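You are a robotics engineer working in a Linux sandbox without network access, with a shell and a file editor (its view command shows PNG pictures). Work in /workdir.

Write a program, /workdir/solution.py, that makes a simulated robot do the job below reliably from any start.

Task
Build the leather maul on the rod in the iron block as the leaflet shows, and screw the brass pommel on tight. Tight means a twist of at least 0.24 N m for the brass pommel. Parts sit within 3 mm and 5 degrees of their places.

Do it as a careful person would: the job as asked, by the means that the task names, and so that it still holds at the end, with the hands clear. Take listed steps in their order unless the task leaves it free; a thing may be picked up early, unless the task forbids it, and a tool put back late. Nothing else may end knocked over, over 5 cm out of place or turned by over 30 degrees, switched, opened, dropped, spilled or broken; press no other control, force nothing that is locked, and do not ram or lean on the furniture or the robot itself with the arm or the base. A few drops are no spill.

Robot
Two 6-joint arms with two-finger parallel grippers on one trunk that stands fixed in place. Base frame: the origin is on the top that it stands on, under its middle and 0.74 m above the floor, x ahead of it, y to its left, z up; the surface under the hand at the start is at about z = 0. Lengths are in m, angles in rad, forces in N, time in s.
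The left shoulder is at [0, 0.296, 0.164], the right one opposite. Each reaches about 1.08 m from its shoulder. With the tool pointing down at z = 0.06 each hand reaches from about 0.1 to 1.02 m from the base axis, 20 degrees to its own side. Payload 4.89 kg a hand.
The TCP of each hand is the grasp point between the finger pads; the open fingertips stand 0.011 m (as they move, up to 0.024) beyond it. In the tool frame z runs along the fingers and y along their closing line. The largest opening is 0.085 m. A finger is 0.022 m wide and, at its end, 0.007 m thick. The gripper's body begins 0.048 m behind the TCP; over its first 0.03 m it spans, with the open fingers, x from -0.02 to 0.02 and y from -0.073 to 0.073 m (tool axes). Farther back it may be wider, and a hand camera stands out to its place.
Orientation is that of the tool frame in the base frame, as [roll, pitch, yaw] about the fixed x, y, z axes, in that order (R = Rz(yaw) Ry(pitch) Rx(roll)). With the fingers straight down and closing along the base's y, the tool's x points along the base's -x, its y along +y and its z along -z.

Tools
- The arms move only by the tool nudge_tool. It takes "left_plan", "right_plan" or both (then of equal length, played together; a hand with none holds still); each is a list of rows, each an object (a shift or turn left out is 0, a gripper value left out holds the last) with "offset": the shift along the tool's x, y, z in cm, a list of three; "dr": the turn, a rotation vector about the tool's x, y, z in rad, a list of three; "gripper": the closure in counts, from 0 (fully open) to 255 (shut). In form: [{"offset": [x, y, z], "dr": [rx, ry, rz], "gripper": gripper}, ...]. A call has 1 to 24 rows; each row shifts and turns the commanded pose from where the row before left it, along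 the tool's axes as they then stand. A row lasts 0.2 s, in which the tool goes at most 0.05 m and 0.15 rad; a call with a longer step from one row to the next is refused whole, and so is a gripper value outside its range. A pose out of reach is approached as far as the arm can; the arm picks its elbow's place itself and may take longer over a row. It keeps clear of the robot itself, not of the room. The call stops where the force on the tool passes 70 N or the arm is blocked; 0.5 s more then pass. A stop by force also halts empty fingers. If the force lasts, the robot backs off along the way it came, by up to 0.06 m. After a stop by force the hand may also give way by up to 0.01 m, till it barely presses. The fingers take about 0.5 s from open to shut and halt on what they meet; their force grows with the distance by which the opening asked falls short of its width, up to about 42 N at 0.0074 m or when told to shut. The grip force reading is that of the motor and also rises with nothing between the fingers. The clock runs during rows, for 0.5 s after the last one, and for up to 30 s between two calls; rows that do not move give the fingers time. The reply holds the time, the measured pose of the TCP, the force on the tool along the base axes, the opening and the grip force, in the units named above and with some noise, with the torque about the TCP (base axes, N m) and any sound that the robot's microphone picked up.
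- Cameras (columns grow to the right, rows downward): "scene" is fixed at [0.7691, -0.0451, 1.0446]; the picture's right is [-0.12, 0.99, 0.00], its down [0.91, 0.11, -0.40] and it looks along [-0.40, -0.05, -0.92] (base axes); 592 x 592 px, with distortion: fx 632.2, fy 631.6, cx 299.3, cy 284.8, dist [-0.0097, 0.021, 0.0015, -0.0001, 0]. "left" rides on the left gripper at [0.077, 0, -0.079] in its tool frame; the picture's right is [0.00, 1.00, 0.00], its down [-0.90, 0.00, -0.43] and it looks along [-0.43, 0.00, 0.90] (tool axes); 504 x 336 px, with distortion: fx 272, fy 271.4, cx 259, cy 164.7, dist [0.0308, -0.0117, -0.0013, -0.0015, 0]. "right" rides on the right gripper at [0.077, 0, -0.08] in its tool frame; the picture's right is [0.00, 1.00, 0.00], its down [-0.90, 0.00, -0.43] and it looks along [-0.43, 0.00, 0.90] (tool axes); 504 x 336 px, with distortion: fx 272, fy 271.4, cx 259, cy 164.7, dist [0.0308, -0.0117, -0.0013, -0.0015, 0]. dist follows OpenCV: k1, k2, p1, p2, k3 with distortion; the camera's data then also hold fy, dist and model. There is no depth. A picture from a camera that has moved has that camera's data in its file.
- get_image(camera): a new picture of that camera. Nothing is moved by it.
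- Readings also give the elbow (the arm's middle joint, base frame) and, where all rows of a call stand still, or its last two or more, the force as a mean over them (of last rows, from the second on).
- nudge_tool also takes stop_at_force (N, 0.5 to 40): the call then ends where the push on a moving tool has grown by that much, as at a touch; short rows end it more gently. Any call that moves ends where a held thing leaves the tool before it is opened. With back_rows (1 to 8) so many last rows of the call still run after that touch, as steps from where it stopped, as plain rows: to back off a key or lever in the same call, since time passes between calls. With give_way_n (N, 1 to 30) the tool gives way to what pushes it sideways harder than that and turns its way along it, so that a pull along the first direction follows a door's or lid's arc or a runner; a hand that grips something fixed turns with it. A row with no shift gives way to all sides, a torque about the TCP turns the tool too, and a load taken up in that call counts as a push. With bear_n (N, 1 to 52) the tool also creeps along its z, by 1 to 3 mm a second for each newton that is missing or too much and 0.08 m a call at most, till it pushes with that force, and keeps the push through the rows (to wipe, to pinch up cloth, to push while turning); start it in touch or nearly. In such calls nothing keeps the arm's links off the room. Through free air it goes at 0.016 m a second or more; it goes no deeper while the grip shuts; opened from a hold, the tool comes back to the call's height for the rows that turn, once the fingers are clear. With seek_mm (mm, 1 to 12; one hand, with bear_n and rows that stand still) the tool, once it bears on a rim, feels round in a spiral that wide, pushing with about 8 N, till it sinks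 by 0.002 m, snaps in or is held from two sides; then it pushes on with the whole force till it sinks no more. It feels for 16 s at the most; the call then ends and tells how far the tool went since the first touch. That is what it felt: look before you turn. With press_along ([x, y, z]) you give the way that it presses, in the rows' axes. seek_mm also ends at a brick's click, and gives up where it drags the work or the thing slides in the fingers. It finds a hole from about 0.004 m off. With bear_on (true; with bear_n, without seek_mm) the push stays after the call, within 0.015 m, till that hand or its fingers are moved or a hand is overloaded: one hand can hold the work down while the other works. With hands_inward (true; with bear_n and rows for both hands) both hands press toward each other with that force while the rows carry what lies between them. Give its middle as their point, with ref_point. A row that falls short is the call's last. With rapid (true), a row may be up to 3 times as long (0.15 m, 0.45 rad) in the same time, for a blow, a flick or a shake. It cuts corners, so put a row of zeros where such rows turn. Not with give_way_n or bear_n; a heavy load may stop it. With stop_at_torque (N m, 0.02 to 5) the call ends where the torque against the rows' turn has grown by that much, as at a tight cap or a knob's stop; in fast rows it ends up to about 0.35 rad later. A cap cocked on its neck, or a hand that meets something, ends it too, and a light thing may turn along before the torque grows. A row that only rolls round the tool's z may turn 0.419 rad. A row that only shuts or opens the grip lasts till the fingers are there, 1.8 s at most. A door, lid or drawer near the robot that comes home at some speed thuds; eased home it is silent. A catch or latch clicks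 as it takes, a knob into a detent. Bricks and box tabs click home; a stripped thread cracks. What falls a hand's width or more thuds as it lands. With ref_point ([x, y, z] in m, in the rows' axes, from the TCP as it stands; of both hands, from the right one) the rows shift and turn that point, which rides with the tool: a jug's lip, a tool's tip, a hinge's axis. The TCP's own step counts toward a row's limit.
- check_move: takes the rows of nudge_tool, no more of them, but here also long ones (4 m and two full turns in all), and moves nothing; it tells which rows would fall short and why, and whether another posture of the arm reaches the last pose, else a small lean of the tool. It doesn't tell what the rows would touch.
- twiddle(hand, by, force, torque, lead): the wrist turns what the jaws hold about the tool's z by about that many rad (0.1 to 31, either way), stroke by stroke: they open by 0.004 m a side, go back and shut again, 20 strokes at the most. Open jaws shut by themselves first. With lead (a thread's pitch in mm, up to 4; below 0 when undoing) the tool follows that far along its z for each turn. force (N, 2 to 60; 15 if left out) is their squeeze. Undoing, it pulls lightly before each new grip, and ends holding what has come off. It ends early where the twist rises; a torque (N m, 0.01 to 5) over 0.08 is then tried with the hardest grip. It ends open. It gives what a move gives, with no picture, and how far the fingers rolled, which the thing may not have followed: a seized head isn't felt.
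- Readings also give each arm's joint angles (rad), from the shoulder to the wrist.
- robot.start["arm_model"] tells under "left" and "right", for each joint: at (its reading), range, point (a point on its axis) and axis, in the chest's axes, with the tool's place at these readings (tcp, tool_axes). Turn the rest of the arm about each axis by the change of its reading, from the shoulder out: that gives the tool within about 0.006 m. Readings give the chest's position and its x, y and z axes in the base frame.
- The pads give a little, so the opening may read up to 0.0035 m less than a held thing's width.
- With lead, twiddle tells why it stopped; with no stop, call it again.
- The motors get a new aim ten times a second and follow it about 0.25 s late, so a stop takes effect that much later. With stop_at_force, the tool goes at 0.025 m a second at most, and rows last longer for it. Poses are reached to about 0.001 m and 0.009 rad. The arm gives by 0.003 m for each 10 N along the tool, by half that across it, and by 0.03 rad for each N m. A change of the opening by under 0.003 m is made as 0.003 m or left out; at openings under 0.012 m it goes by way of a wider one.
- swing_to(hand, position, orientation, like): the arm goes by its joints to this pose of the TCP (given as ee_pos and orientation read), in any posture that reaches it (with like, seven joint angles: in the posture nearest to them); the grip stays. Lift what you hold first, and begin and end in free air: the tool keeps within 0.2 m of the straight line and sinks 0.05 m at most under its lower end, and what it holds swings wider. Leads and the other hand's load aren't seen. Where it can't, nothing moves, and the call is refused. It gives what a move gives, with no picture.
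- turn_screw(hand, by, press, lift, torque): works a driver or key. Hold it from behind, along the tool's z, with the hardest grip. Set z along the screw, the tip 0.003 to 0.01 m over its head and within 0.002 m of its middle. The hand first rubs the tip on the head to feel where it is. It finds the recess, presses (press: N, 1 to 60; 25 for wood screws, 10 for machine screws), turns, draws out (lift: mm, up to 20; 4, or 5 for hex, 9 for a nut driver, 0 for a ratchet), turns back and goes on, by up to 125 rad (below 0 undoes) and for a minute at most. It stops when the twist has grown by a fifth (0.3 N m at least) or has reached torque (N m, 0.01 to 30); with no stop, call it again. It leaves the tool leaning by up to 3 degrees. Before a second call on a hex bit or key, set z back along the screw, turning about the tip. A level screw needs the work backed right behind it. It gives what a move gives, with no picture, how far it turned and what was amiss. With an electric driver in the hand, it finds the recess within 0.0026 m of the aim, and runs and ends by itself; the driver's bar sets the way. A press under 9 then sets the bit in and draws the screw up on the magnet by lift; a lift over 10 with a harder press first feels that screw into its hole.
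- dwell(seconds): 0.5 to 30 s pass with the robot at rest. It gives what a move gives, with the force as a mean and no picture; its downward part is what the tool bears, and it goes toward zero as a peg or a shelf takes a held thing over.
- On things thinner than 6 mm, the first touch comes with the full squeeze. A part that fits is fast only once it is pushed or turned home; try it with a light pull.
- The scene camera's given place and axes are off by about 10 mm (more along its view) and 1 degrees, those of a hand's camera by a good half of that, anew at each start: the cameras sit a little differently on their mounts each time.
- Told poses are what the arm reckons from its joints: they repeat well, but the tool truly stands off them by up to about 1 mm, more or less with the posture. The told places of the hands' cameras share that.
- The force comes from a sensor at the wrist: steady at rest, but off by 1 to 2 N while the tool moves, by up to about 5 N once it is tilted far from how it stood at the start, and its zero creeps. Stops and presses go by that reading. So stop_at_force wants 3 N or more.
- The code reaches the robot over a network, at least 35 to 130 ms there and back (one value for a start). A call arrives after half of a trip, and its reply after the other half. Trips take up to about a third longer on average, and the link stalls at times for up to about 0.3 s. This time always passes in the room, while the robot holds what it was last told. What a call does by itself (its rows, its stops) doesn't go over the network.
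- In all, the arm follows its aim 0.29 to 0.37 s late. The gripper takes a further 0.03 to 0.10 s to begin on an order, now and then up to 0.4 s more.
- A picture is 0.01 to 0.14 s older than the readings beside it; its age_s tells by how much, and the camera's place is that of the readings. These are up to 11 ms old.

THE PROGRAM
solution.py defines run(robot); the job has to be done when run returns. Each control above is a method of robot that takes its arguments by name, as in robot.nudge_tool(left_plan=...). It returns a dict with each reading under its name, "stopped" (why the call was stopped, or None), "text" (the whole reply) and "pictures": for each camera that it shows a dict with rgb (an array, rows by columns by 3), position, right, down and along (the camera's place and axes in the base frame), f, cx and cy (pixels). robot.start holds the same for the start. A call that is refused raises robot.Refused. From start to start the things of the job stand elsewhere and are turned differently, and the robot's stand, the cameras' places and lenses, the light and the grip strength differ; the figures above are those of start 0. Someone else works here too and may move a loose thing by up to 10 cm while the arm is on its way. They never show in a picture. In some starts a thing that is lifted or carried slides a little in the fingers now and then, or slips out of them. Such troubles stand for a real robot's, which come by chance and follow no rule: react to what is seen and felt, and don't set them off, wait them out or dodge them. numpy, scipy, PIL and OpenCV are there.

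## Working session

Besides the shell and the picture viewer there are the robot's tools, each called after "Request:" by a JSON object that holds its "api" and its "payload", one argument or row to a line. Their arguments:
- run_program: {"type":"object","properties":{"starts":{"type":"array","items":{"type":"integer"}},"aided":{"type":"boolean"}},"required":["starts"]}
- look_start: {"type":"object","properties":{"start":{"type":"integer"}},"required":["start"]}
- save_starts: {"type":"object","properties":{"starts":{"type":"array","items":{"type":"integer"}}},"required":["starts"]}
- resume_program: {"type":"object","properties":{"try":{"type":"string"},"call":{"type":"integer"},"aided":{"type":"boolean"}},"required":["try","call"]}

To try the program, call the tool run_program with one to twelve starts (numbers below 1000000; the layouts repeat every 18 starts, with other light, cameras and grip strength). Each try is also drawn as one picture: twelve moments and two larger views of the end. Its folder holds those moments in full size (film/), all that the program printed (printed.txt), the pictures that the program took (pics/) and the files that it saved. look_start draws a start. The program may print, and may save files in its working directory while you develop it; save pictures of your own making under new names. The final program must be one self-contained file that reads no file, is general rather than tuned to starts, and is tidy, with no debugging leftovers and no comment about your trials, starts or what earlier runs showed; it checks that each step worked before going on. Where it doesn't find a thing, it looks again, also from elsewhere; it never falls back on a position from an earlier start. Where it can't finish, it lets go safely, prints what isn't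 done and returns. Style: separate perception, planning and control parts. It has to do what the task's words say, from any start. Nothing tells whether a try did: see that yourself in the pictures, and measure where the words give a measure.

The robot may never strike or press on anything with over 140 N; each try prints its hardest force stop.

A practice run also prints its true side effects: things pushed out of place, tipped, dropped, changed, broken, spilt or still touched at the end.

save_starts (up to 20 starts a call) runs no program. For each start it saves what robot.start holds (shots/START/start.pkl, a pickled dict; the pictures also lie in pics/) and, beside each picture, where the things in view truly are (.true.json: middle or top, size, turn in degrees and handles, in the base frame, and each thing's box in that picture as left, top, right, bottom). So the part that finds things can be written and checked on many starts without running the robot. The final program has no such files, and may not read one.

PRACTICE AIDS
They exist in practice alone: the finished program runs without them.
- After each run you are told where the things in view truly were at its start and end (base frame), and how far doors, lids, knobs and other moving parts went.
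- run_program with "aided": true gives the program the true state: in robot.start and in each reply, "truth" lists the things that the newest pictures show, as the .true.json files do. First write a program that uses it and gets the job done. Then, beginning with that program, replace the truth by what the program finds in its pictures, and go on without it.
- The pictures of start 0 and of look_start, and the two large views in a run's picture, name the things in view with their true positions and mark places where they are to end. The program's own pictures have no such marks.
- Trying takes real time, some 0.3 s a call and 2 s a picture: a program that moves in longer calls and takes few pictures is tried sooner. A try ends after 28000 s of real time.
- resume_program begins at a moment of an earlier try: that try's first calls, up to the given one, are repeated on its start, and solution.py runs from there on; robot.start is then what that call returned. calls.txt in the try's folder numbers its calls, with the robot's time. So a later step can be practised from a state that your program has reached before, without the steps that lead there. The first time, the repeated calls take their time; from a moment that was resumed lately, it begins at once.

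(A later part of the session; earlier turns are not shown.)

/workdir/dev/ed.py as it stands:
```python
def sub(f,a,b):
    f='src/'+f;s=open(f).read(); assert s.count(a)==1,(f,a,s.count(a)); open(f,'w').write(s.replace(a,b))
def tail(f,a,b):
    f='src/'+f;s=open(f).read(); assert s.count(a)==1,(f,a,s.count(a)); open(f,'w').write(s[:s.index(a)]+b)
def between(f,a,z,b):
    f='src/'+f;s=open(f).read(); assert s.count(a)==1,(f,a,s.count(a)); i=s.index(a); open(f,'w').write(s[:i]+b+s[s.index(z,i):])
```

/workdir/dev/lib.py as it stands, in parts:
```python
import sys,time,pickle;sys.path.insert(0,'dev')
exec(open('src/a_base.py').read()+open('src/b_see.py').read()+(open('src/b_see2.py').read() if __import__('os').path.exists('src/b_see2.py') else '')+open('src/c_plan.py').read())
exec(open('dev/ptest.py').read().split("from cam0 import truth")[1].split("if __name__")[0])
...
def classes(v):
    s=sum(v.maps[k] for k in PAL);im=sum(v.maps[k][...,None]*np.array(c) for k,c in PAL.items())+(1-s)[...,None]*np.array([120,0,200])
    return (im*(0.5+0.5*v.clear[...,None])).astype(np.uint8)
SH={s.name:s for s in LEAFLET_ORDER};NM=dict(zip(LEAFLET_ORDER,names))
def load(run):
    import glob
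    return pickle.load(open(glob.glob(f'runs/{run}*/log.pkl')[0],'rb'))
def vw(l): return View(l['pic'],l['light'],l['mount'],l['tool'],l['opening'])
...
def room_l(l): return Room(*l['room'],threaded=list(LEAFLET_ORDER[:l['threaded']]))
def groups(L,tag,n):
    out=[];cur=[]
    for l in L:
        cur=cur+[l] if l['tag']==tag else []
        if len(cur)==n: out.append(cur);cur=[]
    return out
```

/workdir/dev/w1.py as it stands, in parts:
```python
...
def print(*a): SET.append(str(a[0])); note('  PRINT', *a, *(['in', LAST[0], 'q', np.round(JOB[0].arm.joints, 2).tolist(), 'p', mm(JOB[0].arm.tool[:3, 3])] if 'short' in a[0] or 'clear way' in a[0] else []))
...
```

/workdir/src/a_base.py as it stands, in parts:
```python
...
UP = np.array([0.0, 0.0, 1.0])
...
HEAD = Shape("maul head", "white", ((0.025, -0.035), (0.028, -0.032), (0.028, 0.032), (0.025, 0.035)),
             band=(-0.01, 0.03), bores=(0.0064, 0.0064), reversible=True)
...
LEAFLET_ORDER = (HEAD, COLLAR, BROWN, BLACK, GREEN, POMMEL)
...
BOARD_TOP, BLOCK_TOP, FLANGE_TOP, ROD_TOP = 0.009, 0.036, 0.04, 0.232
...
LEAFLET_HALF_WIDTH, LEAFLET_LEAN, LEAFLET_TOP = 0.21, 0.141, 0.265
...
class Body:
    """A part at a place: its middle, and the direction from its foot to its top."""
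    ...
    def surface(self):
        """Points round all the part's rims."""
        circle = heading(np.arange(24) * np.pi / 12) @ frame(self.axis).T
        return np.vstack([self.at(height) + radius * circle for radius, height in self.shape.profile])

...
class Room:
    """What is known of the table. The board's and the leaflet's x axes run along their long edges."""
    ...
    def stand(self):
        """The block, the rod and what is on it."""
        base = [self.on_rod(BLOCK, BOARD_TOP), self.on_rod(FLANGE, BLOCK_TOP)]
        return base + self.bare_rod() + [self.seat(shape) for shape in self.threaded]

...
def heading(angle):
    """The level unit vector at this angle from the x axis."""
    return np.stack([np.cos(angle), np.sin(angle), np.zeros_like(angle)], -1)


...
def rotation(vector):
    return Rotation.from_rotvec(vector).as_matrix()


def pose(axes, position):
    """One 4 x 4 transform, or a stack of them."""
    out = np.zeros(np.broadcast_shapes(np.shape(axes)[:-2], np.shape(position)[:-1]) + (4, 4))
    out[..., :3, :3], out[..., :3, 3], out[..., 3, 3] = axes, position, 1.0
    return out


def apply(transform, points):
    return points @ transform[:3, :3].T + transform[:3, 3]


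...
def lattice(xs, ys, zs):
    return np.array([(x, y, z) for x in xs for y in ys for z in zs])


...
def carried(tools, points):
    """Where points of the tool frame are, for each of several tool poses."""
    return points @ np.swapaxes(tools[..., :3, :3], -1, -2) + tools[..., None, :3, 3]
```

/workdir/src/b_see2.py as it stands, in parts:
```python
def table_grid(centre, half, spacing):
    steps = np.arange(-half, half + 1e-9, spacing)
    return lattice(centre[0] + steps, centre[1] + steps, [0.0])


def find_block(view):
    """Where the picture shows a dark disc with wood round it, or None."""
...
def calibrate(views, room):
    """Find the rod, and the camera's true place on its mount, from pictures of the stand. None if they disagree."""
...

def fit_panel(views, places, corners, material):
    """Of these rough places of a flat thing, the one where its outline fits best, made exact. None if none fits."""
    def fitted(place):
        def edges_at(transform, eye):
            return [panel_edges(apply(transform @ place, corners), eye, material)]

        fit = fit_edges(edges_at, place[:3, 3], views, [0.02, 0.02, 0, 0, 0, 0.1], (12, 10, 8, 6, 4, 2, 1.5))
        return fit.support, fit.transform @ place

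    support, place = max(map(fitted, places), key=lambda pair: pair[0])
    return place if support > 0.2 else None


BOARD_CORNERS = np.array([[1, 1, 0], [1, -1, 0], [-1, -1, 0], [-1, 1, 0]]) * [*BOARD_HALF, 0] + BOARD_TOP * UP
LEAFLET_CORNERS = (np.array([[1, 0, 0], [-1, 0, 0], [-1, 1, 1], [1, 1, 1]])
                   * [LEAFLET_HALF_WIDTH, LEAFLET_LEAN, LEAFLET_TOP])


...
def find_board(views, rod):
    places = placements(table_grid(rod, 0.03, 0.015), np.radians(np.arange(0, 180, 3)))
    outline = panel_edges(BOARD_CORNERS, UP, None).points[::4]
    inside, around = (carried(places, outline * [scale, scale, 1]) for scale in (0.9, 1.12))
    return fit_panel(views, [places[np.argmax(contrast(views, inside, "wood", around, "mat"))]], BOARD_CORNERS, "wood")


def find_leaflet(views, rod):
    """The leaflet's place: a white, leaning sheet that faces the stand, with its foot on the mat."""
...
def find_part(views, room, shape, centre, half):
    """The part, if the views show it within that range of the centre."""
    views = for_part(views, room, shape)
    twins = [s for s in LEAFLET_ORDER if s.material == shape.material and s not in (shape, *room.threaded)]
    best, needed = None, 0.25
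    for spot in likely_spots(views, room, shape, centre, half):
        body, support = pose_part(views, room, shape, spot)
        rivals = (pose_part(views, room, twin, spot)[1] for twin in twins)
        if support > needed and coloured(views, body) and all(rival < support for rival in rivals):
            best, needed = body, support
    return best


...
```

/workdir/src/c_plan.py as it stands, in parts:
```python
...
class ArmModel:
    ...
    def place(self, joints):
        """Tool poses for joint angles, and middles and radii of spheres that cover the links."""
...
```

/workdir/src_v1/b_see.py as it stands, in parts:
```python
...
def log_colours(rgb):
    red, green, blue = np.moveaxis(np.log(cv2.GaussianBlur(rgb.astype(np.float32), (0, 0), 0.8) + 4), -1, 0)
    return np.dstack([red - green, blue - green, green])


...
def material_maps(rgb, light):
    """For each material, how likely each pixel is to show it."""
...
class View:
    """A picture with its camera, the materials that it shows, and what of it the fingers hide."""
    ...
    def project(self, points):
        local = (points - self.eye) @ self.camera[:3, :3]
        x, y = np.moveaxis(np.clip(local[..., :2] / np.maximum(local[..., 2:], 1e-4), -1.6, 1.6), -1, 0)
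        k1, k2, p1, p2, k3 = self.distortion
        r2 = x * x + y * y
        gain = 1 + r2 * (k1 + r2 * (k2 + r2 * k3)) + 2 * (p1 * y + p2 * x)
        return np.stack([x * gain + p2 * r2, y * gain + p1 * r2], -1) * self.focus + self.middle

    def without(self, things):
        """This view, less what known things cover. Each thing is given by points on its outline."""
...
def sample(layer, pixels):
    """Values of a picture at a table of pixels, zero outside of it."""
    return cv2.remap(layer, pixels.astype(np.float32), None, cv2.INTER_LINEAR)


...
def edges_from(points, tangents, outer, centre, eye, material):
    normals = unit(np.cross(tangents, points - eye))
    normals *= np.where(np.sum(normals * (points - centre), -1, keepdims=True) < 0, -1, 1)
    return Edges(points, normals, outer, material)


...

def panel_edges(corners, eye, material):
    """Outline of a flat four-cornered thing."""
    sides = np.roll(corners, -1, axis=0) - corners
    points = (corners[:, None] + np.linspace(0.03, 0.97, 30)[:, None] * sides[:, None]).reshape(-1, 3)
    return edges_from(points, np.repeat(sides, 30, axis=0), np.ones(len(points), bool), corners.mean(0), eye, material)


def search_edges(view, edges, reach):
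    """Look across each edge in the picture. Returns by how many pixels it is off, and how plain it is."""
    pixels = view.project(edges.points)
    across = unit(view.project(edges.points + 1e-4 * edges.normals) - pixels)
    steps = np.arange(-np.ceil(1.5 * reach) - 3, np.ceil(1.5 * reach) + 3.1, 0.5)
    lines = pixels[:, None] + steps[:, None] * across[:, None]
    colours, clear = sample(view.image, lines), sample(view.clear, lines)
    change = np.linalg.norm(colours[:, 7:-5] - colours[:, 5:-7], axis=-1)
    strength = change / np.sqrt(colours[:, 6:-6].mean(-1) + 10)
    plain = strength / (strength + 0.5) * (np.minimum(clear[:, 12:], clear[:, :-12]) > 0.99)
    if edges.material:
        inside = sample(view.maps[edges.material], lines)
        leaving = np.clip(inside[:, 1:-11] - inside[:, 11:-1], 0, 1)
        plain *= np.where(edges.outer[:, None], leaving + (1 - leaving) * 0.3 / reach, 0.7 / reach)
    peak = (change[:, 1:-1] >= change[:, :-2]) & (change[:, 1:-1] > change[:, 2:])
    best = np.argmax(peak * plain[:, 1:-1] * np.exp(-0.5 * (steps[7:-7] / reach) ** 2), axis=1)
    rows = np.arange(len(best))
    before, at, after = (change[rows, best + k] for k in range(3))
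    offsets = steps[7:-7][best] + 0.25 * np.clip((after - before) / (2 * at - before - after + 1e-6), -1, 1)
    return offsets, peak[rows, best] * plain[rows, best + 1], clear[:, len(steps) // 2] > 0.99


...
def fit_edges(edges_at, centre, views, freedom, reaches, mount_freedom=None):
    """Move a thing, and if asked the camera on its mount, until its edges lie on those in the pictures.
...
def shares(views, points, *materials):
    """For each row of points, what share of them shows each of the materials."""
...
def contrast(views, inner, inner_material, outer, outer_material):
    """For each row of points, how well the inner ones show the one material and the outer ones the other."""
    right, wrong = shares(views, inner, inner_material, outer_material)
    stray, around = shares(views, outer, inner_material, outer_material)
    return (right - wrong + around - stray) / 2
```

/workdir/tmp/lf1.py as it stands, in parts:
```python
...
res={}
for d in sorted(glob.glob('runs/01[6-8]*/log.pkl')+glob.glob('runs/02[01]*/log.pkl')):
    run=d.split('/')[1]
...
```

```bash
cd /workdir && cat > tmp/lf2.py <<'E'
exec(open('dev/lib.py').read())
res=pickle.load(open('tmp/lf1.pkl','rb'))
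T=[];F=[]
for k,o in res.items():
    true=(o[:,5]<0.4)&(o[:,6]<-0.1)&(abs(o[:,7]-132)<15)
    if not true.any(): print(k,'no true',o[np.argmax(o[:,1])]);continue
    b=o[true][np.argmax(o[true][:,1])]
    other=o[np.linalg.norm(o[:,5:7]-b[5:7],axis=1)>0.01]
    T.append(b);F.append(other[np.argmax(other[:,1])])
    if b[1]<1.3*F[-1][1]: print(k,b.round(2),F[-1].round(2))
T=np.array(T);F=np.array(F)
print(np.percentile(T,[0,5,50,100],axis=0));print(np.percentile(F,[0,50,95,100],axis=0))
L=load('016_start24');g=groups(L,'survey',7)[0]
views=[vw(l) for l in g[1:]];rod=find_block(vw(g[0]));c=calibrate(views,Room(rod=rod))
o=res['016_start24',8];o=o[np.argsort(-o[:,0])]
ims=[]
for v in views:
    es=[panel_edges(apply(pose(rotation(np.radians(r[7])*UP),[r[5],r[6],0]),LEAFLET_CORNERS),v.eye,'white') for r in o[:2]]
    es[1].outer[:]=False
    im=v.image.clip(0,255).astype(np.uint8).copy()
    for e in es:
        for p,out in zip(v.project(e.points),e.outer): cv2.circle(im,(int(p[0]),int(p[1])),2,(255,0,0) if out else (0,80,255),-1)
    ims.append(im)
cv2.imwrite('tmp/lf.png',np.vstack([np.hstack(ims[:3]),np.hstack(ims[3:])])[...,::-1])
E
python3 tmp/lf2.py
```

```text
('017_start37', 404) [  0.54  78.79   0.89   0.82   0.87   0.31  -0.24 119.53] [  0.58  64.35   0.86   0.86   0.91   0.66   0.01 -51.93]
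('017_start38', 388) [  0.52  78.92   0.82   0.83   0.85   0.33  -0.25 137.28] [  0.51  65.2    0.83   0.87   0.89   0.66   0.03 -43.33]
('017_start41', 8) [  0.5   76.62   0.72   0.72   0.88   0.28  -0.2  134.46] [  0.59  62.77   0.81   0.87   0.93   0.61   0.03 -44.18]
('018_start41', 8) [  0.5   75.89   0.74   0.73   0.88   0.28  -0.2  134.41] [  0.6   62.25   0.81   0.87   0.94   0.61   0.03 -44.18]
('018_start41', 313) [  0.52  73.55   0.72   0.71   0.89   0.28  -0.2  134.27] [  0.54  73.49   0.61   0.86   0.88   0.64   0.   -44.2 ]
('018_start43', 229) no true [  0.4069  52.5454   0.8168   0.8183   0.9308   0.64    -0.0114 -49.3062]
('021_start36', 122) [  0.39  38.06   0.68   0.78   0.74   0.2   -0.1  134.79] [  0.42  54.05   0.88   0.88   0.87   0.75  -0.06 -42.36]
('021_start36', 270) [  0.56  74.16   0.82   0.81   0.87   0.3   -0.21 134.29] [  0.52  66.6    0.65   0.85   0.87   0.64   0.04 -42.26]
[[  0.3912  38.0594   0.3503   0.6386   0.7415   0.1996  -0.2993 119.437 ]
 [  0.4542  74.1504   0.4702   0.7316   0.8512   0.2332  -0.2984 119.652 ]
 [  0.5617 102.9994   0.8375   0.8236   0.8808   0.2847  -0.2065 130.1855]
 [  0.653  136.2538   0.9642   0.877    0.9122   0.3752  -0.1047 137.7656]]
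[[  0.3444  28.7997   0.4085   0.7163   0.7841   0.334   -0.2589 -52.0611]
 [  0.4913  50.3634   0.8332   0.842    0.9094   0.6256   0.0435 -44.1786]
 [  0.6171  65.7187   0.88     0.8838   0.9362   0.7318   0.2083 -41.0397]
 [  0.6536  74.5577   0.9017   0.9131   0.9471   0.7548   0.2437 135.3308]]
```

View /workdir/tmp/lf.png

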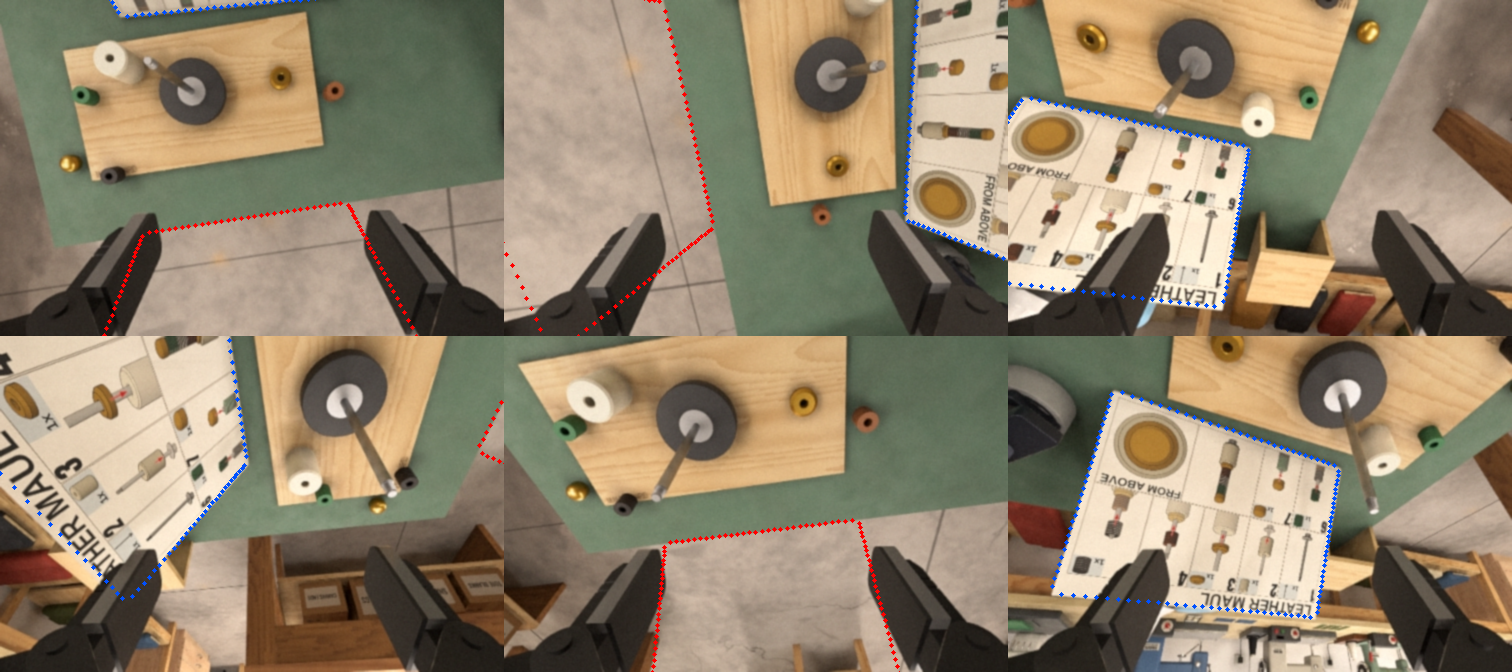

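```bash
cd /workdir && cat > tmp/e1.py <<'E'
exec(open('dev/ed.py').read())
between('b_see2.py','def fit_panel(','BOARD_CORNERS = ','''def fit_panel(views, places, corners, material):
    """Of these rough places of a flat thing, the one where its outline fits best, made exact. None if none fits.

    The plainest side does not count: a single straight edge could as well be the table's.
    """
    def fit(place, reaches, sides):
        def edges_at(transform, eye):
            return [panel_edges(apply(transform @ place, corners), eye, material, sides)]

        return fit_edges(edges_at, place[:3, 3], views, [0.02, 0.02, 0, 0, 0, 0.1], reaches)

    places = [fit(place, (12, 10, 8, 6, 4, 2, 1.5), range(4)).transform @ place for place in places]
    evidence = [sum(sorted(fit(place, (), [side]).evidence for side in range(4))[:3]) for place in places]
    return places[np.argmax(evidence)] if max(evidence) > 10 else None


''')
between('b_see.py','def panel_edges(','def search_edges(','''def panel_edges(corners, eye, material, sides=range(4)):
    """Outline of a flat four-cornered thing, or some of its sides."""
    spans = (np.roll(corners, -1, axis=0) - corners)[sides]
    points = (corners[sides, None] + np.linspace(0.03, 0.97, 30)[:, None] * spans[:, None]).reshape(-1, 3)
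    return edges_from(points, np.repeat(spans, 30, axis=0), np.ones(len(points), bool), corners.mean(0), eye, material)


''')
E
python3 tmp/e1.py
cat > tmp/lf3.py <<'E'
exec(open('dev/lib.py').read())
import glob,os
REC=[]
def fit_panel(views, places, corners, material):
    def fit(place, reaches, sides):
        def edges_at(transform, eye):
            return [panel_edges(apply(transform @ place, corners), eye, material, sides)]
        return fit_edges(edges_at, place[:3, 3], views, [0.02, 0.02, 0, 0, 0, 0.1], reaches)
    places = [fit(place, (12, 10, 8, 6, 4, 2, 1.5), range(4)).transform @ place for place in places]
    evidence = [sum(sorted(fit(place, (), [side]).evidence for side in range(4))[:3]) for place in places]
    return np.array([(e,p[0,3],p[1,3],np.degrees(np.arctan2(p[1,0],p[0,0]))) for e,p in zip(evidence,places)])
res={}
part=int(sys.argv[1])
for d in sorted(glob.glob('runs/01[6-8]*/log.pkl')+glob.glob('runs/02[01]*/log.pkl'))[part::2]:
    run=d.split('/')[1]
    L=pickle.load(open(d,'rb'))
    for g in groups(L,'survey',7):
        views=[vw(l) for l in g[1:]]
        rod=find_block(vw(g[0]))
        if rod is None: print(run,'noblock');continue
        c=calibrate(views,Room(rod=rod,threaded=list(LEAFLET_ORDER[:g[0]['threaded']])))
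        if c is None: print(run,'nocal');continue
        res[run,g[0]['n']]=find_leaflet(views,c[0]),find_board(views,c[0])
pickle.dump(res,open(f'tmp/lf3_{part}.pkl','wb'))
E
(OMP_NUM_THREADS=1 timeout 570 python3 tmp/lf3.py 0 &  OMP_NUM_THREADS=1 timeout 570 python3 tmp/lf3.py 1; wait)
cat > tmp/lf4.py <<'E'
import pickle,numpy as np
np.set_printoptions(precision=2,suppress=True,linewidth=170)
res={**pickle.load(open('tmp/lf3_0.pkl','rb')),**pickle.load(open('tmp/lf3_1.pkl','rb'))}
T=[];F=[];B=[]
for k,(o,bo) in res.items():
    B.append(bo[0,0])
    true=(o[:,1]<0.4)&(o[:,2]<-0.09)&(abs(o[:,3]-132)<15)
    if not true.any(): print(k,'no true',o[np.argmax(o[:,0])]);continue
    b=o[true][np.argmax(o[true][:,0])]
    other=o[np.linalg.norm(o[:,1:3]-b[1:3],axis=1)>0.01]
    T.append(b);F.append(other[np.argmax(other[:,0])])
    if b[0]<25+F[-1][0] or F[-1][0]>8: print(k,b.round(2),F[-1].round(2))
T=np.array(T);F=np.array(F)
print(len(T),np.percentile(T[:,0],[0,1,5,50,100]),np.percentile(F[:,0],[0,50,95,100]),np.percentile(B,[0,5,50]))
E
python3 tmp/lf4.py
```

```text
017_start41 noblock
018_start41 noblock
018_start41 noblock
('017_start36', 147) [ 21.24   0.3   -0.2  134.87] [ -2.16   0.2   -0.1  134.82]
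('018_start36', 121) [ 22.97   0.3   -0.21 135.31] [ -1.77   0.2   -0.11 135.35]
('018_start44', 119) [ 26.37   0.28  -0.21 130.16] [  1.91   0.28  -0.2  132.61]
('021_start36', 122) [ -1.5    0.2   -0.1  134.79] [ -6.63   0.18  -0.09 134.69]
('017_start37', 157) [ 15.66   0.31  -0.24 119.65] [-7.62  0.65  0.21 23.92]
('017_start37', 549) [ 25.85   0.31  -0.24 119.58] [  1.4    0.46  -0.51 118.08]
('018_start43', 229) [ -7.45   0.12  -0.09 137.19] [ -3.35   0.14  -0.08 128.74]
155 [-7.45  7.76 21.11 42.25 67.89] [-12.25  -5.51   1.43   6.54] [ 92.28 119.67 178.29]
```

```bash
cd /workdir && cat > tmp/lf5.py <<'E'
exec(open('dev/lib.py').read())
res={**pickle.load(open('tmp/lf3_0.pkl','rb')),**pickle.load(open('tmp/lf3_1.pkl','rb'))}
rows=[]
for run,n in (('021_start36',122),('018_start43',229)):
    L=load(run);g=[g for g in groups(L,'survey',7) if g[0]['n']==n][0]
    views=[vw(l) for l in g[1:]];rod=find_block(vw(g[0]));c=calibrate(views,Room(rod=rod,threaded=list(LEAFLET_ORDER[:g[0]['threaded']])))
    o=res[run,n][0];o=o[np.argsort(-o[:,0])];print(o)
    ims=[]
    for v in views:
        es=[panel_edges(apply(pose(rotation(np.radians(r[3])*UP),[r[1],r[2],0]),LEAFLET_CORNERS),v.eye,'white') for r in o[:2]]
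        es[1].outer[:]=False
        im=v.image.clip(0,255).astype(np.uint8).copy()
        for e in es:
            for p,out in zip(v.project(e.points),e.outer): cv2.circle(im,(int(p[0]),int(p[1])),2,(255,0,0) if out else (0,80,255),-1)
        ims.append(im)
    rows+=[np.hstack(ims[:3]),np.hstack(ims[3:])]
cv2.imwrite('tmp/lf.png',cv2.resize(np.vstack(rows)[...,::-1],None,fx=0.8,fy=0.8,interpolation=cv2.INTER_AREA))
E
python3 tmp/lf5.py
```

```text
[[  -1.503     0.1996   -0.1047  134.7924]
 [  -6.6285    0.1812   -0.0861  134.6943]
 [  -7.2264    0.6457    0.0431  -42.3295]
 [  -7.5701    0.6036    0.2587   30.8824]
 [  -9.7543    0.5626    0.2531   34.7115]
 [ -13.8367    0.7536   -0.0552  -42.3555]
 [ -15.7489    0.6556   -0.5297 -132.4624]
 [ -18.6373    0.6305    0.1431  -75.6738]
 [ -21.0227    0.7247   -0.4541 -132.5189]
 [ -21.6637    0.4535   -0.5036   97.6988]]
[[  -3.3504    0.1421   -0.0806  128.7419]
 [  -6.1353    0.516    -0.4913 -139.1195]
 [  -7.4483    0.1237   -0.0936  137.1947]
 [  -8.0093    0.6039   -0.487  -104.7702]
 [  -9.7297    0.7241   -0.354  -157.3121]
 [ -10.0407    0.758    -0.1486  -49.3165]
 [ -15.6191    0.5619    0.2018   15.6862]
 [ -17.234     0.1424   -0.3515   64.102 ]
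 [ -18.2832    0.64     -0.0114  -49.3062]
 [ -23.7618    0.2601   -0.3594  102.3559]]
```

View /workdir/tmp/lf.png

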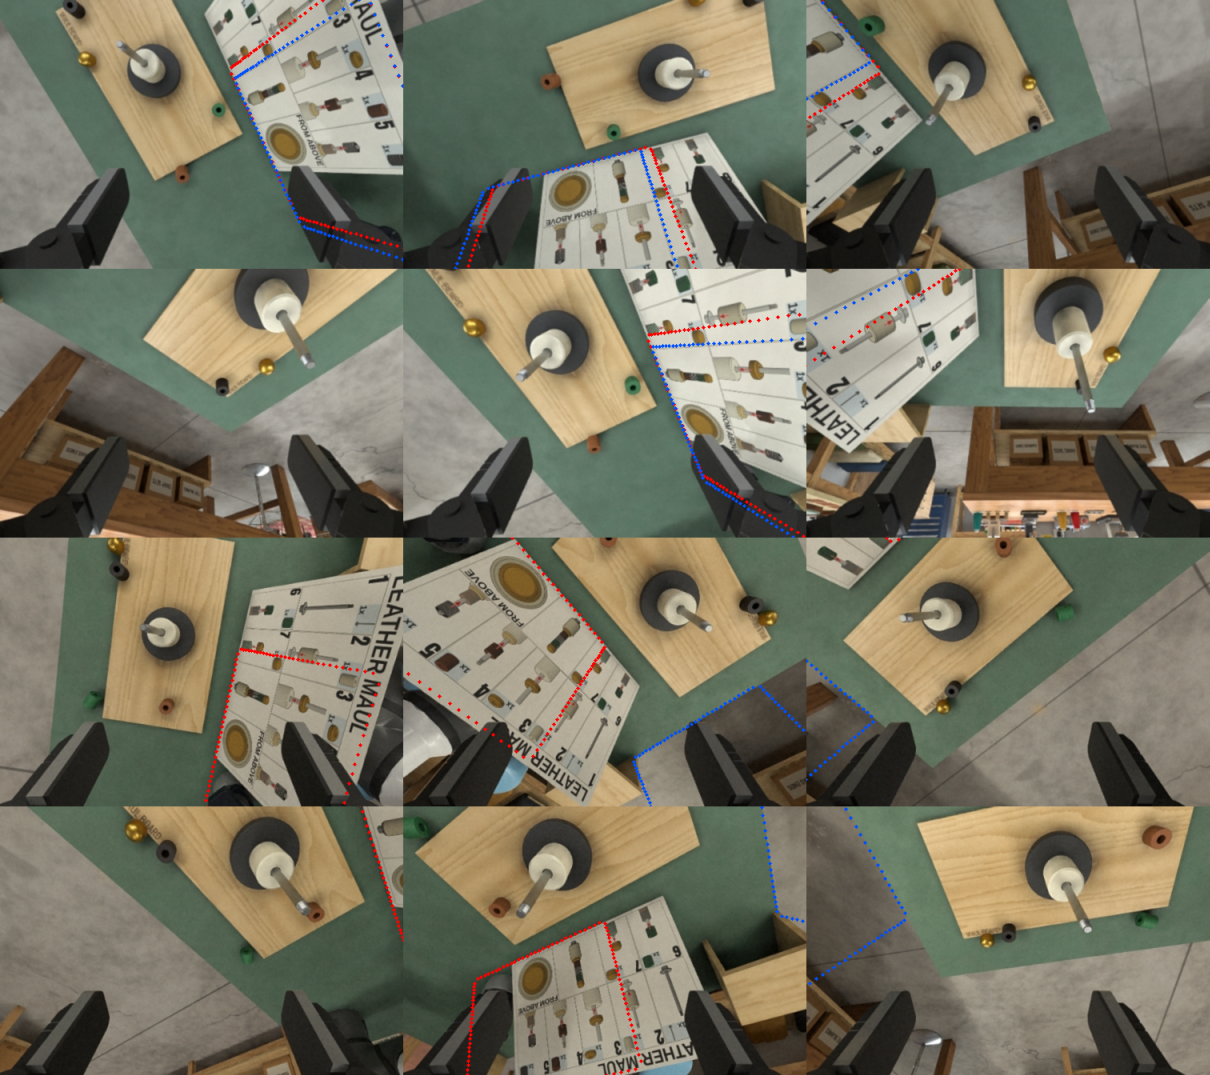

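```bash
cd /workdir && cat > tmp/e1.py <<'E'
exec(open('dev/ed.py').read())
between('b_see2.py','    top = np.array([0.0, LEAFLET_LEAN, LEAFLET_TOP])\n    along','    best_by_side','''    face, along = np.array([[1, 0, 0], [0, LEAFLET_LEAN, LEAFLET_TOP], [0, 0, 0]]), np.linspace(-0.19, 0.19, 8)
    borders = [(lattice(along, [0.05, 0.4], [0]), lattice(along, [-0.012], [0]))]
    borders += [(lattice([0.19 * end], [0.05, 0.1, 0.2, 0.4], [0]), lattice([0.235 * end], [0.01, 0.025], [0]))
                for end in (-1, 1)]
    scores = sum(contrast(views, carried(places, inside @ face), "white", carried(places, around), "mat")
                 for inside, around in borders)
''')
E
python3 tmp/e1.py
(OMP_NUM_THREADS=1 timeout 570 python3 tmp/lf3.py 0 &  OMP_NUM_THREADS=1 timeout 570 python3 tmp/lf3.py 1; wait); python3 tmp/lf4.py
```

```text
017_start41 noblock
018_start41 noblock
018_start41 noblock
('017_start37', 8) [ 19.24   0.31  -0.24 119.77] [ -3.44   0.65   0.02 -51.95]
('017_start37', 157) [ 15.75   0.31  -0.24 119.65] [ -7.8    0.68  -0.02 -51.94]
('017_start41', 8) [ 21.37   0.28  -0.2  134.46] [  -2.26    0.63   -0.55 -134.06]
('021_start44', 624) [ 21.28   0.28  -0.21 129.96] [ -3.69   0.8   -0.12 -41.24]
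155 [15.22 17.24 21.43 42.25 67.87] [-17.9   -8.87  -3.41   1.51] [ 92.28 119.67 178.29]
```

```bash
cd /workdir && sed -i 's/if max(evidence) > 10 else None/if max(evidence) > 8 else None/' src/b_see2.py && cat > tmp/nb.py <<'E'
exec(open('dev/lib.py').read())
ims=[]
def sc(view):
    circle = heading(np.arange(16) * np.pi / 8)
    spots = table_grid([0.55, 0.0], 0.6, 0.008)
    disc = np.vstack([r * circle + BLOCK_TOP * UP for r in (0.038, 0.053)])
    rim = np.vstack([r * circle + BOARD_TOP * UP for r in (0.08, 0.1)])
    scores = contrast([view], spots[:, None] + disc, "black", spots[:, None] + rim, "wood")
    b=spots[np.argmax(scores)]
    return scores.max(),b,scores[np.linalg.norm(spots-b,axis=1)>0.06].max()
for run in ('017_start41','018_start41'):
    L=load(run)
    for g in groups(L,'survey',7):
        v=vw(g[0]);print(run,g[0]['n'],g[0]['threaded'],sc(v),v.light)
        if find_block(v) is None: ims.append(np.vstack([v.image.clip(0,255).astype(np.uint8),classes(v)]))
cv2.imwrite('tmp/lf.png',np.hstack(ims)[...,::-1])
E
python3 tmp/nb.py
```

```text
017_start41 8 0 (np.float32(0.86658216), array([ 0.494, -0.208,  0.   ]), np.float32(0.3850703)) [ 0.0154 -0.0408  5.1893]
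017_start41 118 1 (np.float32(0.67834395), array([ 0.486, -0.208,  0.   ]), np.float32(0.33177802)) [ 0.0154 -0.0408  5.1893]
017_start41 210 2 (np.float32(0.54199123), array([ 0.486, -0.208,  0.   ]), np.float32(0.32106254)) [ 0.0154 -0.0408  5.1893]
017_start41 295 3 (np.float32(0.5804602), array([ 0.486, -0.208,  0.   ]), np.float32(0.32048976)) [ 0.0154 -0.0408  5.1893]
018_start41 8 0 (np.float32(0.8648537), array([ 0.494, -0.208,  0.   ]), np.float32(0.3869155)) [ 0.0153 -0.0406  5.1914]
018_start41 49 0 (np.float32(0.84813565), array([ 0.486, -0.208,  0.   ]), np.float32(0.36001247)) [ 0.0153 -0.0406  5.1914]
018_start41 123 1 (np.float32(0.67604595), array([ 0.486, -0.208,  0.   ]), np.float32(0.3323205)) [ 0.0153 -0.0406  5.1914]
018_start41 164 1 (np.float32(0.5419905), array([ 0.486, -0.208,  0.   ]), np.float32(0.3256178)) [ 0.0153 -0.0406  5.1914]
018_start41 239 2 (np.float32(0.5952863), array([ 0.486, -0.208,  0.   ]), np.float32(0.32657042)) [ 0.0153 -0.0406  5.1914]
018_start41 313 3 (np.float32(0.58324534), array([ 0.486, -0.208,  0.   ]), np.float32(0.32163337)) [ 0.0153 -0.0406  5.1914]
018_start41 384 4 (np.float32(0.68820196), array([ 0.494, -0.208,  0.   ]), np.float32(0.36042687)) [ 0.0153 -0.0406  5.1914]
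018_start41 454 5 (np.float32(0.5933159), array([ 0.486, -0.208,  0.   ]), np.float32(0.32947007)) [ 0.0153 -0.0406  5.1914]
018_start41 495 5 (np.float32(0.39845565), array([ 0.486, -0.208,  0.   ]), np.float32(0.25127345)) [ 0.0153 -0.0406  5.1914]
018_start41 540 5 (np.float32(0.5601368), array([ 0.486, -0.208,  0.   ]), np.float32(0.32560274)) [ 0.0153 -0.0406  5.1914]
018_start41 601 5 (np.float32(0.56519437), array([ 0.486, -0.208,  0.   ]), np.float32(0.32055736)) [ 0.0153 -0.0406  5.1914]
```

View /workdir/tmp/lf.png

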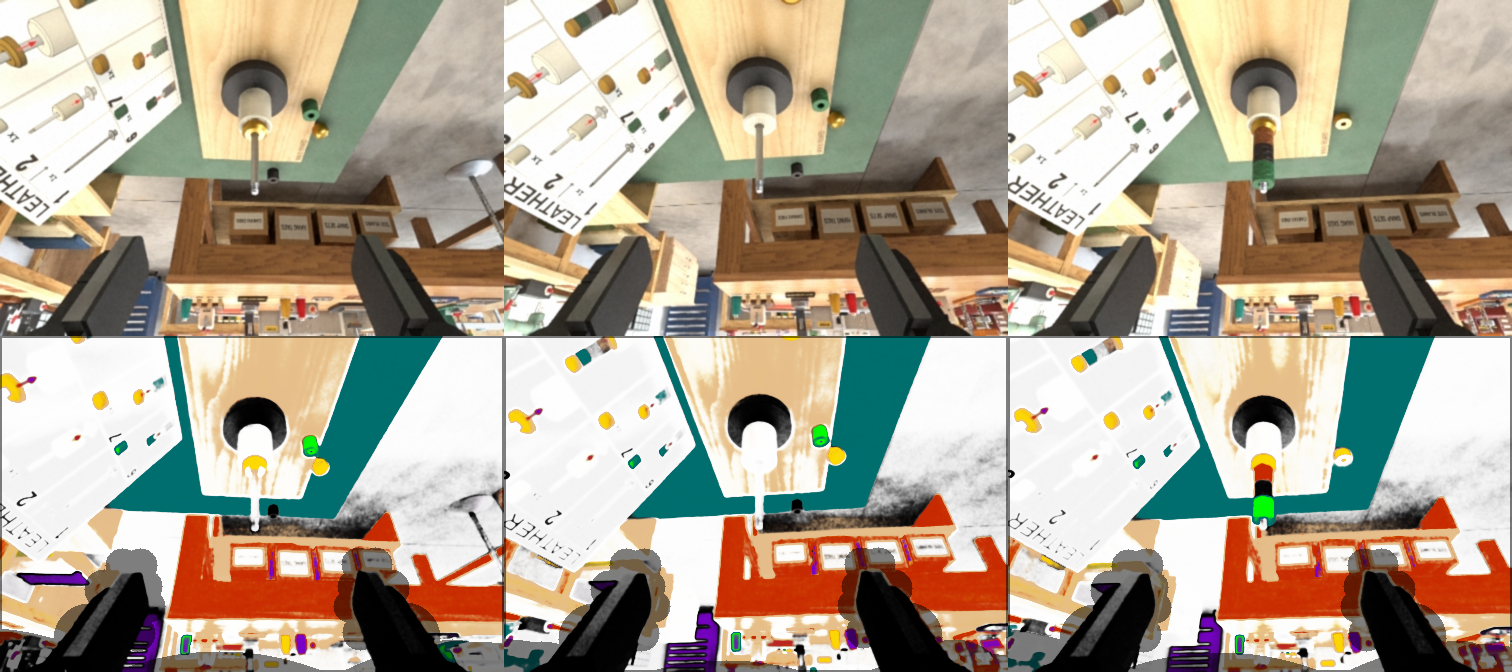

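```bash
cd /workdir && cat > tmp/wd.py <<'E'
exec(open('dev/lib.py').read())
import glob
C0=COLOURS
def sc(view):
    circle = heading(np.arange(16) * np.pi / 8)
    spots = table_grid([0.55, 0.0], 0.6, 0.008)
    disc = np.vstack([r * circle + BLOCK_TOP * UP for r in (0.038, 0.053)])
    rim = np.vstack([r * circle + BOARD_TOP * UP for r in (0.08, 0.1)])
    return contrast([view], spots[:, None] + disc, "black", spots[:, None] + rim, "wood").max()
seen=set()
for d in sorted(glob.glob('runs/01[6-8]*/log.pkl')+glob.glob('runs/02[01]*/log.pkl'))[::-1]:
    run=d.split('/')[1]
    if run[4:] in seen: continue
    seen.add(run[4:])
    L=pickle.load(open(d,'rb'));G=groups(L,'survey',7);g=G[0]
    nxt=[l for l in L if l['n']>g[-1]['n']][0];room=room_l(nxt)
    h=Body(HEAD,*nxt['loose']['maul head'])
    pts=apply(room.board,lattice(np.linspace(-.21,.21,20),np.linspace(-.11,.11,10),[BOARD_TOP]))
    out=[]
    for C in (C0,C0+(("wood",(0.1,-0.23,0.25),(0.03,0.04,0.12)),)):
        COLOURS=C
        V=[View(l['pic'],l['light'],nxt['mount'],l['tool'],l['opening']) for l in g[1:]]
        W=[v.without([b.surface() for b in room.stand()+[Body(SH[k],*x) for k,x in nxt['loose'].items()]]+[apply(room.leaflet,LEAFLET_CORNERS)]) for v in V]
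        out+=[shares(W,pts[None],'wood')[0,0],shares(V,(h.centre+.8*(h.surface()-h.centre))[None],'white')[0,0],min(sc(vw(x[0])) for x in G)]
    cols=np.vstack([sample((log_colours(l['pic']['rgb'])-v.light).astype(np.float32),v.project(pts)[None])[0][sample(v.clear,v.project(pts)[None])[0]>.99] for l,v in zip(g[1:],W)])
    COLOURS=C0
    print(run,V[0].light.round(2),np.round(out[:3],2),np.round(out[3:],2),np.median(cols,0).round(2),cols[cols[:,2]>np.percentile(cols[:,2],85)].mean(0).round(2))
E
python3 tmp/wd.py
```

```text
021_start47 [-0.01 -0.02  5.14] [0.94 0.97 0.62] [0.95 0.93 0.63] [ 0.17 -0.29  0.05] [ 0.16 -0.27  0.13]
021_start46 [-0.   -0.02  4.87] [0.93 0.94 0.6 ] [0.95 0.85 0.63] [ 0.17 -0.29  0.16] [ 0.16 -0.26  0.24]
021_start44 [ 0.04 -0.06  4.97] [0.93 0.97 0.58] [0.95 0.92 0.62] [ 0.16 -0.3   0.1 ] [ 0.15 -0.25  0.26]
021_start36 [-0.03 -0.01  5.08] [0.93 0.96 0.62] [0.95 0.94 0.65] [ 0.17 -0.29  0.07] [ 0.16 -0.25  0.16]Traceback (most recent call last):
  File "/workdir/tmp/wd.py", line 15, in <module>
    L=pickle.load(open(d,'rb'));G=groups(L,'survey',7);g=G[0]
                                                         ~^^^
IndexError: list index out of range
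```

```bash
cd /workdir && sed -i "s/G=groups(L,'survey',7);g=G\[0\]/G=groups(L,'survey',7)\n    if not G: continue\n    g=G[0]/" tmp/wd.py && python3 tmp/wd.py
```

```text
021_start47 [-0.01 -0.02  5.14] [0.94 0.97 0.62] [0.95 0.93 0.63] [ 0.17 -0.29  0.05] [ 0.16 -0.27  0.13]
021_start46 [-0.   -0.02  4.87] [0.93 0.94 0.6 ] [0.95 0.85 0.63] [ 0.17 -0.29  0.16] [ 0.16 -0.26  0.24]
021_start44 [ 0.04 -0.06  4.97] [0.93 0.97 0.58] [0.95 0.92 0.62] [ 0.16 -0.3   0.1 ] [ 0.15 -0.25  0.26]
021_start36 [-0.03 -0.01  5.08] [0.93 0.96 0.62] [0.95 0.94 0.65] [ 0.17 -0.29  0.07] [ 0.16 -0.25  0.16]
018_start45 [ 0.04 -0.07  4.73] [0.94 0.97 0.64] [0.95 0.93 0.64] [ 0.16 -0.3   0.11] [ 0.16 -0.28  0.23]
018_start43 [ 0.   -0.06  4.9 ] [0.93 0.93 0.56] [0.95 0.86 0.6 ] [ 0.17 -0.29  0.14] [ 0.15 -0.26  0.25]
018_start42 [ 0.06 -0.08  4.94] [0.93 0.97 0.63] [0.95 0.94 0.64] [ 0.17 -0.3   0.07] [ 0.16 -0.26  0.18]
018_start41 [ 0.02 -0.04  5.19] [0.8  0.97 0.4 ] [0.93 0.95 0.56] [ 0.15 -0.27  0.14] [ 0.09 -0.24  0.26]
017_start40 [ 0.03 -0.07  5.29] [0.66 0.91 0.62] [0.88 0.89 0.8 ] [ 0.14 -0.27  0.07] [ 0.04 -0.25  0.2 ]
017_start39 [-0.    0.03  4.95] [0.95 0.96 0.65] [0.95 0.92 0.66] [ 0.17 -0.3   0.06] [ 0.16 -0.28  0.16]
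017_start38 [-0.04 -0.01  4.79] [0.93 0.95 0.64] [0.95 0.93 0.65] [ 0.17 -0.28  0.16] [ 0.16 -0.24  0.27]
017_start37 [ 0.04 -0.03  4.93] [0.93 0.97 0.61] [0.95 0.94 0.63] [ 0.16 -0.28  0.11] [ 0.16 -0.25  0.24]
016_start35 [ 0.05 -0.09  5.18] [0.64 0.93 0.87] [0.9  0.9  0.88] [ 0.13 -0.25  0.15] [ 0.08 -0.2   0.24]
016_start34 [-0.   -0.    4.97] [0.94 0.96 0.88] [0.95 0.93 0.88] [ 0.16 -0.3   0.12] [ 0.15 -0.28  0.21]
016_start33 [ 0.05 -0.1   5.11] [0.94 0.95 0.84] [0.95 0.94 0.84] [ 0.16 -0.29 -0.04] [ 0.15 -0.26  0.05]
016_start32 [-0.09  0.07  5.07] [0.94 0.94 0.9 ] [0.95 0.9  0.9 ] [ 0.17 -0.3  -0.  ] [ 0.16 -0.27  0.13]
016_start31 [-0.   -0.02  5.24] [0.91 0.95 0.64] [0.94 0.92 0.66] [ 0.16 -0.29  0.04] [ 0.14 -0.26  0.17]
016_start29 [-0.04  0.06  5.36] [0.93 0.97 0.67] [0.95 0.94 0.67] [ 0.16 -0.29 -0.01] [ 0.13 -0.28  0.1 ]
016_start26 [-0.07  0.05  4.97] [0.94 0.96 0.71] [0.95 0.82 0.7 ] [ 0.17 -0.29  0.17] [ 0.16 -0.26  0.25]
016_start24 [ 0.06 -0.07  5.18] [0.86 0.96 0.87] [0.93 0.95 0.87] [ 0.15 -0.28  0.02] [ 0.12 -0.24  0.12]
```

```bash
cd /workdir && cat > tmp/e1.py <<'E'
exec(open('dev/ed.py').read())
between('b_see.py','def material_maps(','    total = sum','''def material_maps(rgb, light):
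    """For each material, how likely each pixel is to show it. A bright pixel has little room for more red."""
    colours, maps = log_colours(rgb) - light.astype(np.float32), {}
    reddest = np.float32(np.log(259) - light[0] - light[2]) - colours[..., 2:] + np.float32([0, np.inf, np.inf])
    for name, mean, spread in COLOURS:
        distance = np.sum(((colours - np.minimum(np.float32(mean), reddest)) / np.float32(spread)) ** 2, -1)
        maps[name] = maps.get(name, 0) + (1 + distance / 8) ** -5.5 / np.float32(np.prod(spread))
''')
E
python3 tmp/e1.py; sed -i 's/("wood",(0.1,-0.23,0.25),(0.03,0.04,0.12))/("wood",(0.16,-0.25,0.22),(0.025,0.04,0.2))/' tmp/wd.py; python3 tmp/wd.py
```

```text
021_start47 [-0.01 -0.02  5.14] [0.94 0.97 0.62] [0.96 0.97 0.64] [ 0.17 -0.29  0.05] [ 0.16 -0.27  0.13]
021_start46 [-0.   -0.02  4.87] [0.93 0.94 0.6 ] [0.96 0.92 0.64] [ 0.17 -0.29  0.16] [ 0.16 -0.26  0.24]
021_start44 [ 0.04 -0.06  4.97] [0.93 0.97 0.58] [0.96 0.96 0.62] [ 0.16 -0.3   0.1 ] [ 0.15 -0.25  0.26]
021_start36 [-0.03 -0.01  5.08] [0.93 0.96 0.62] [0.96 0.96 0.65] [ 0.17 -0.29  0.07] [ 0.16 -0.25  0.16]
018_start45 [ 0.04 -0.07  4.73] [0.94 0.97 0.64] [0.96 0.97 0.64] [ 0.16 -0.3   0.11] [ 0.16 -0.28  0.23]
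018_start43 [ 0.   -0.06  4.9 ] [0.93 0.93 0.56] [0.96 0.9  0.6 ] [ 0.17 -0.29  0.14] [ 0.15 -0.26  0.25]
018_start42 [ 0.06 -0.08  4.94] [0.93 0.97 0.63] [0.95 0.96 0.65] [ 0.17 -0.3   0.07] [ 0.16 -0.26  0.18]
018_start41 [ 0.02 -0.04  5.19] [0.85 0.97 0.5 ] [0.94 0.96 0.59] [ 0.15 -0.27  0.14] [ 0.09 -0.24  0.26]
017_start40 [ 0.03 -0.07  5.29] [0.81 0.91 0.77] [0.92 0.9  0.82] [ 0.14 -0.27  0.07] [ 0.04 -0.25  0.2 ]
017_start39 [-0.    0.03  4.95] [0.95 0.96 0.65] [0.96 0.96 0.67] [ 0.17 -0.3   0.06] [ 0.16 -0.28  0.16]
017_start38 [-0.04 -0.01  4.79] [0.93 0.95 0.64] [0.96 0.95 0.66] [ 0.17 -0.28  0.16] [ 0.16 -0.24  0.27]
017_start37 [ 0.04 -0.03  4.93] [0.93 0.97 0.61] [0.96 0.96 0.64] [ 0.16 -0.28  0.11] [ 0.16 -0.25  0.24]
016_start35 [ 0.05 -0.09  5.18] [0.7  0.93 0.87] [0.86 0.92 0.89] [ 0.13 -0.25  0.15] [ 0.08 -0.2   0.24]
016_start34 [-0.   -0.    4.97] [0.94 0.96 0.88] [0.95 0.96 0.89] [ 0.16 -0.3   0.12] [ 0.15 -0.28  0.21]
016_start33 [ 0.05 -0.1   5.11] [0.94 0.95 0.84] [0.95 0.94 0.84] [ 0.16 -0.29 -0.04] [ 0.15 -0.26  0.05]
016_start32 [-0.09  0.07  5.07] [0.94 0.94 0.9 ] [0.96 0.93 0.9 ] [ 0.17 -0.3  -0.  ] [ 0.16 -0.27  0.13]
016_start31 [-0.   -0.02  5.24] [0.92 0.95 0.64] [0.95 0.94 0.66] [ 0.16 -0.29  0.04] [ 0.14 -0.26  0.17]
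016_start29 [-0.04  0.06  5.36] [0.94 0.97 0.67] [0.96 0.97 0.68] [ 0.16 -0.29 -0.01] [ 0.13 -0.28  0.1 ]
016_start26 [-0.07  0.05  4.97] [0.94 0.96 0.71] [0.96 0.95 0.71] [ 0.17 -0.29  0.17] [ 0.16 -0.26  0.25]
016_start24 [ 0.06 -0.07  5.18] [0.86 0.96 0.87] [0.92 0.95 0.87] [ 0.15 -0.28  0.02] [ 0.12 -0.24  0.12]
```

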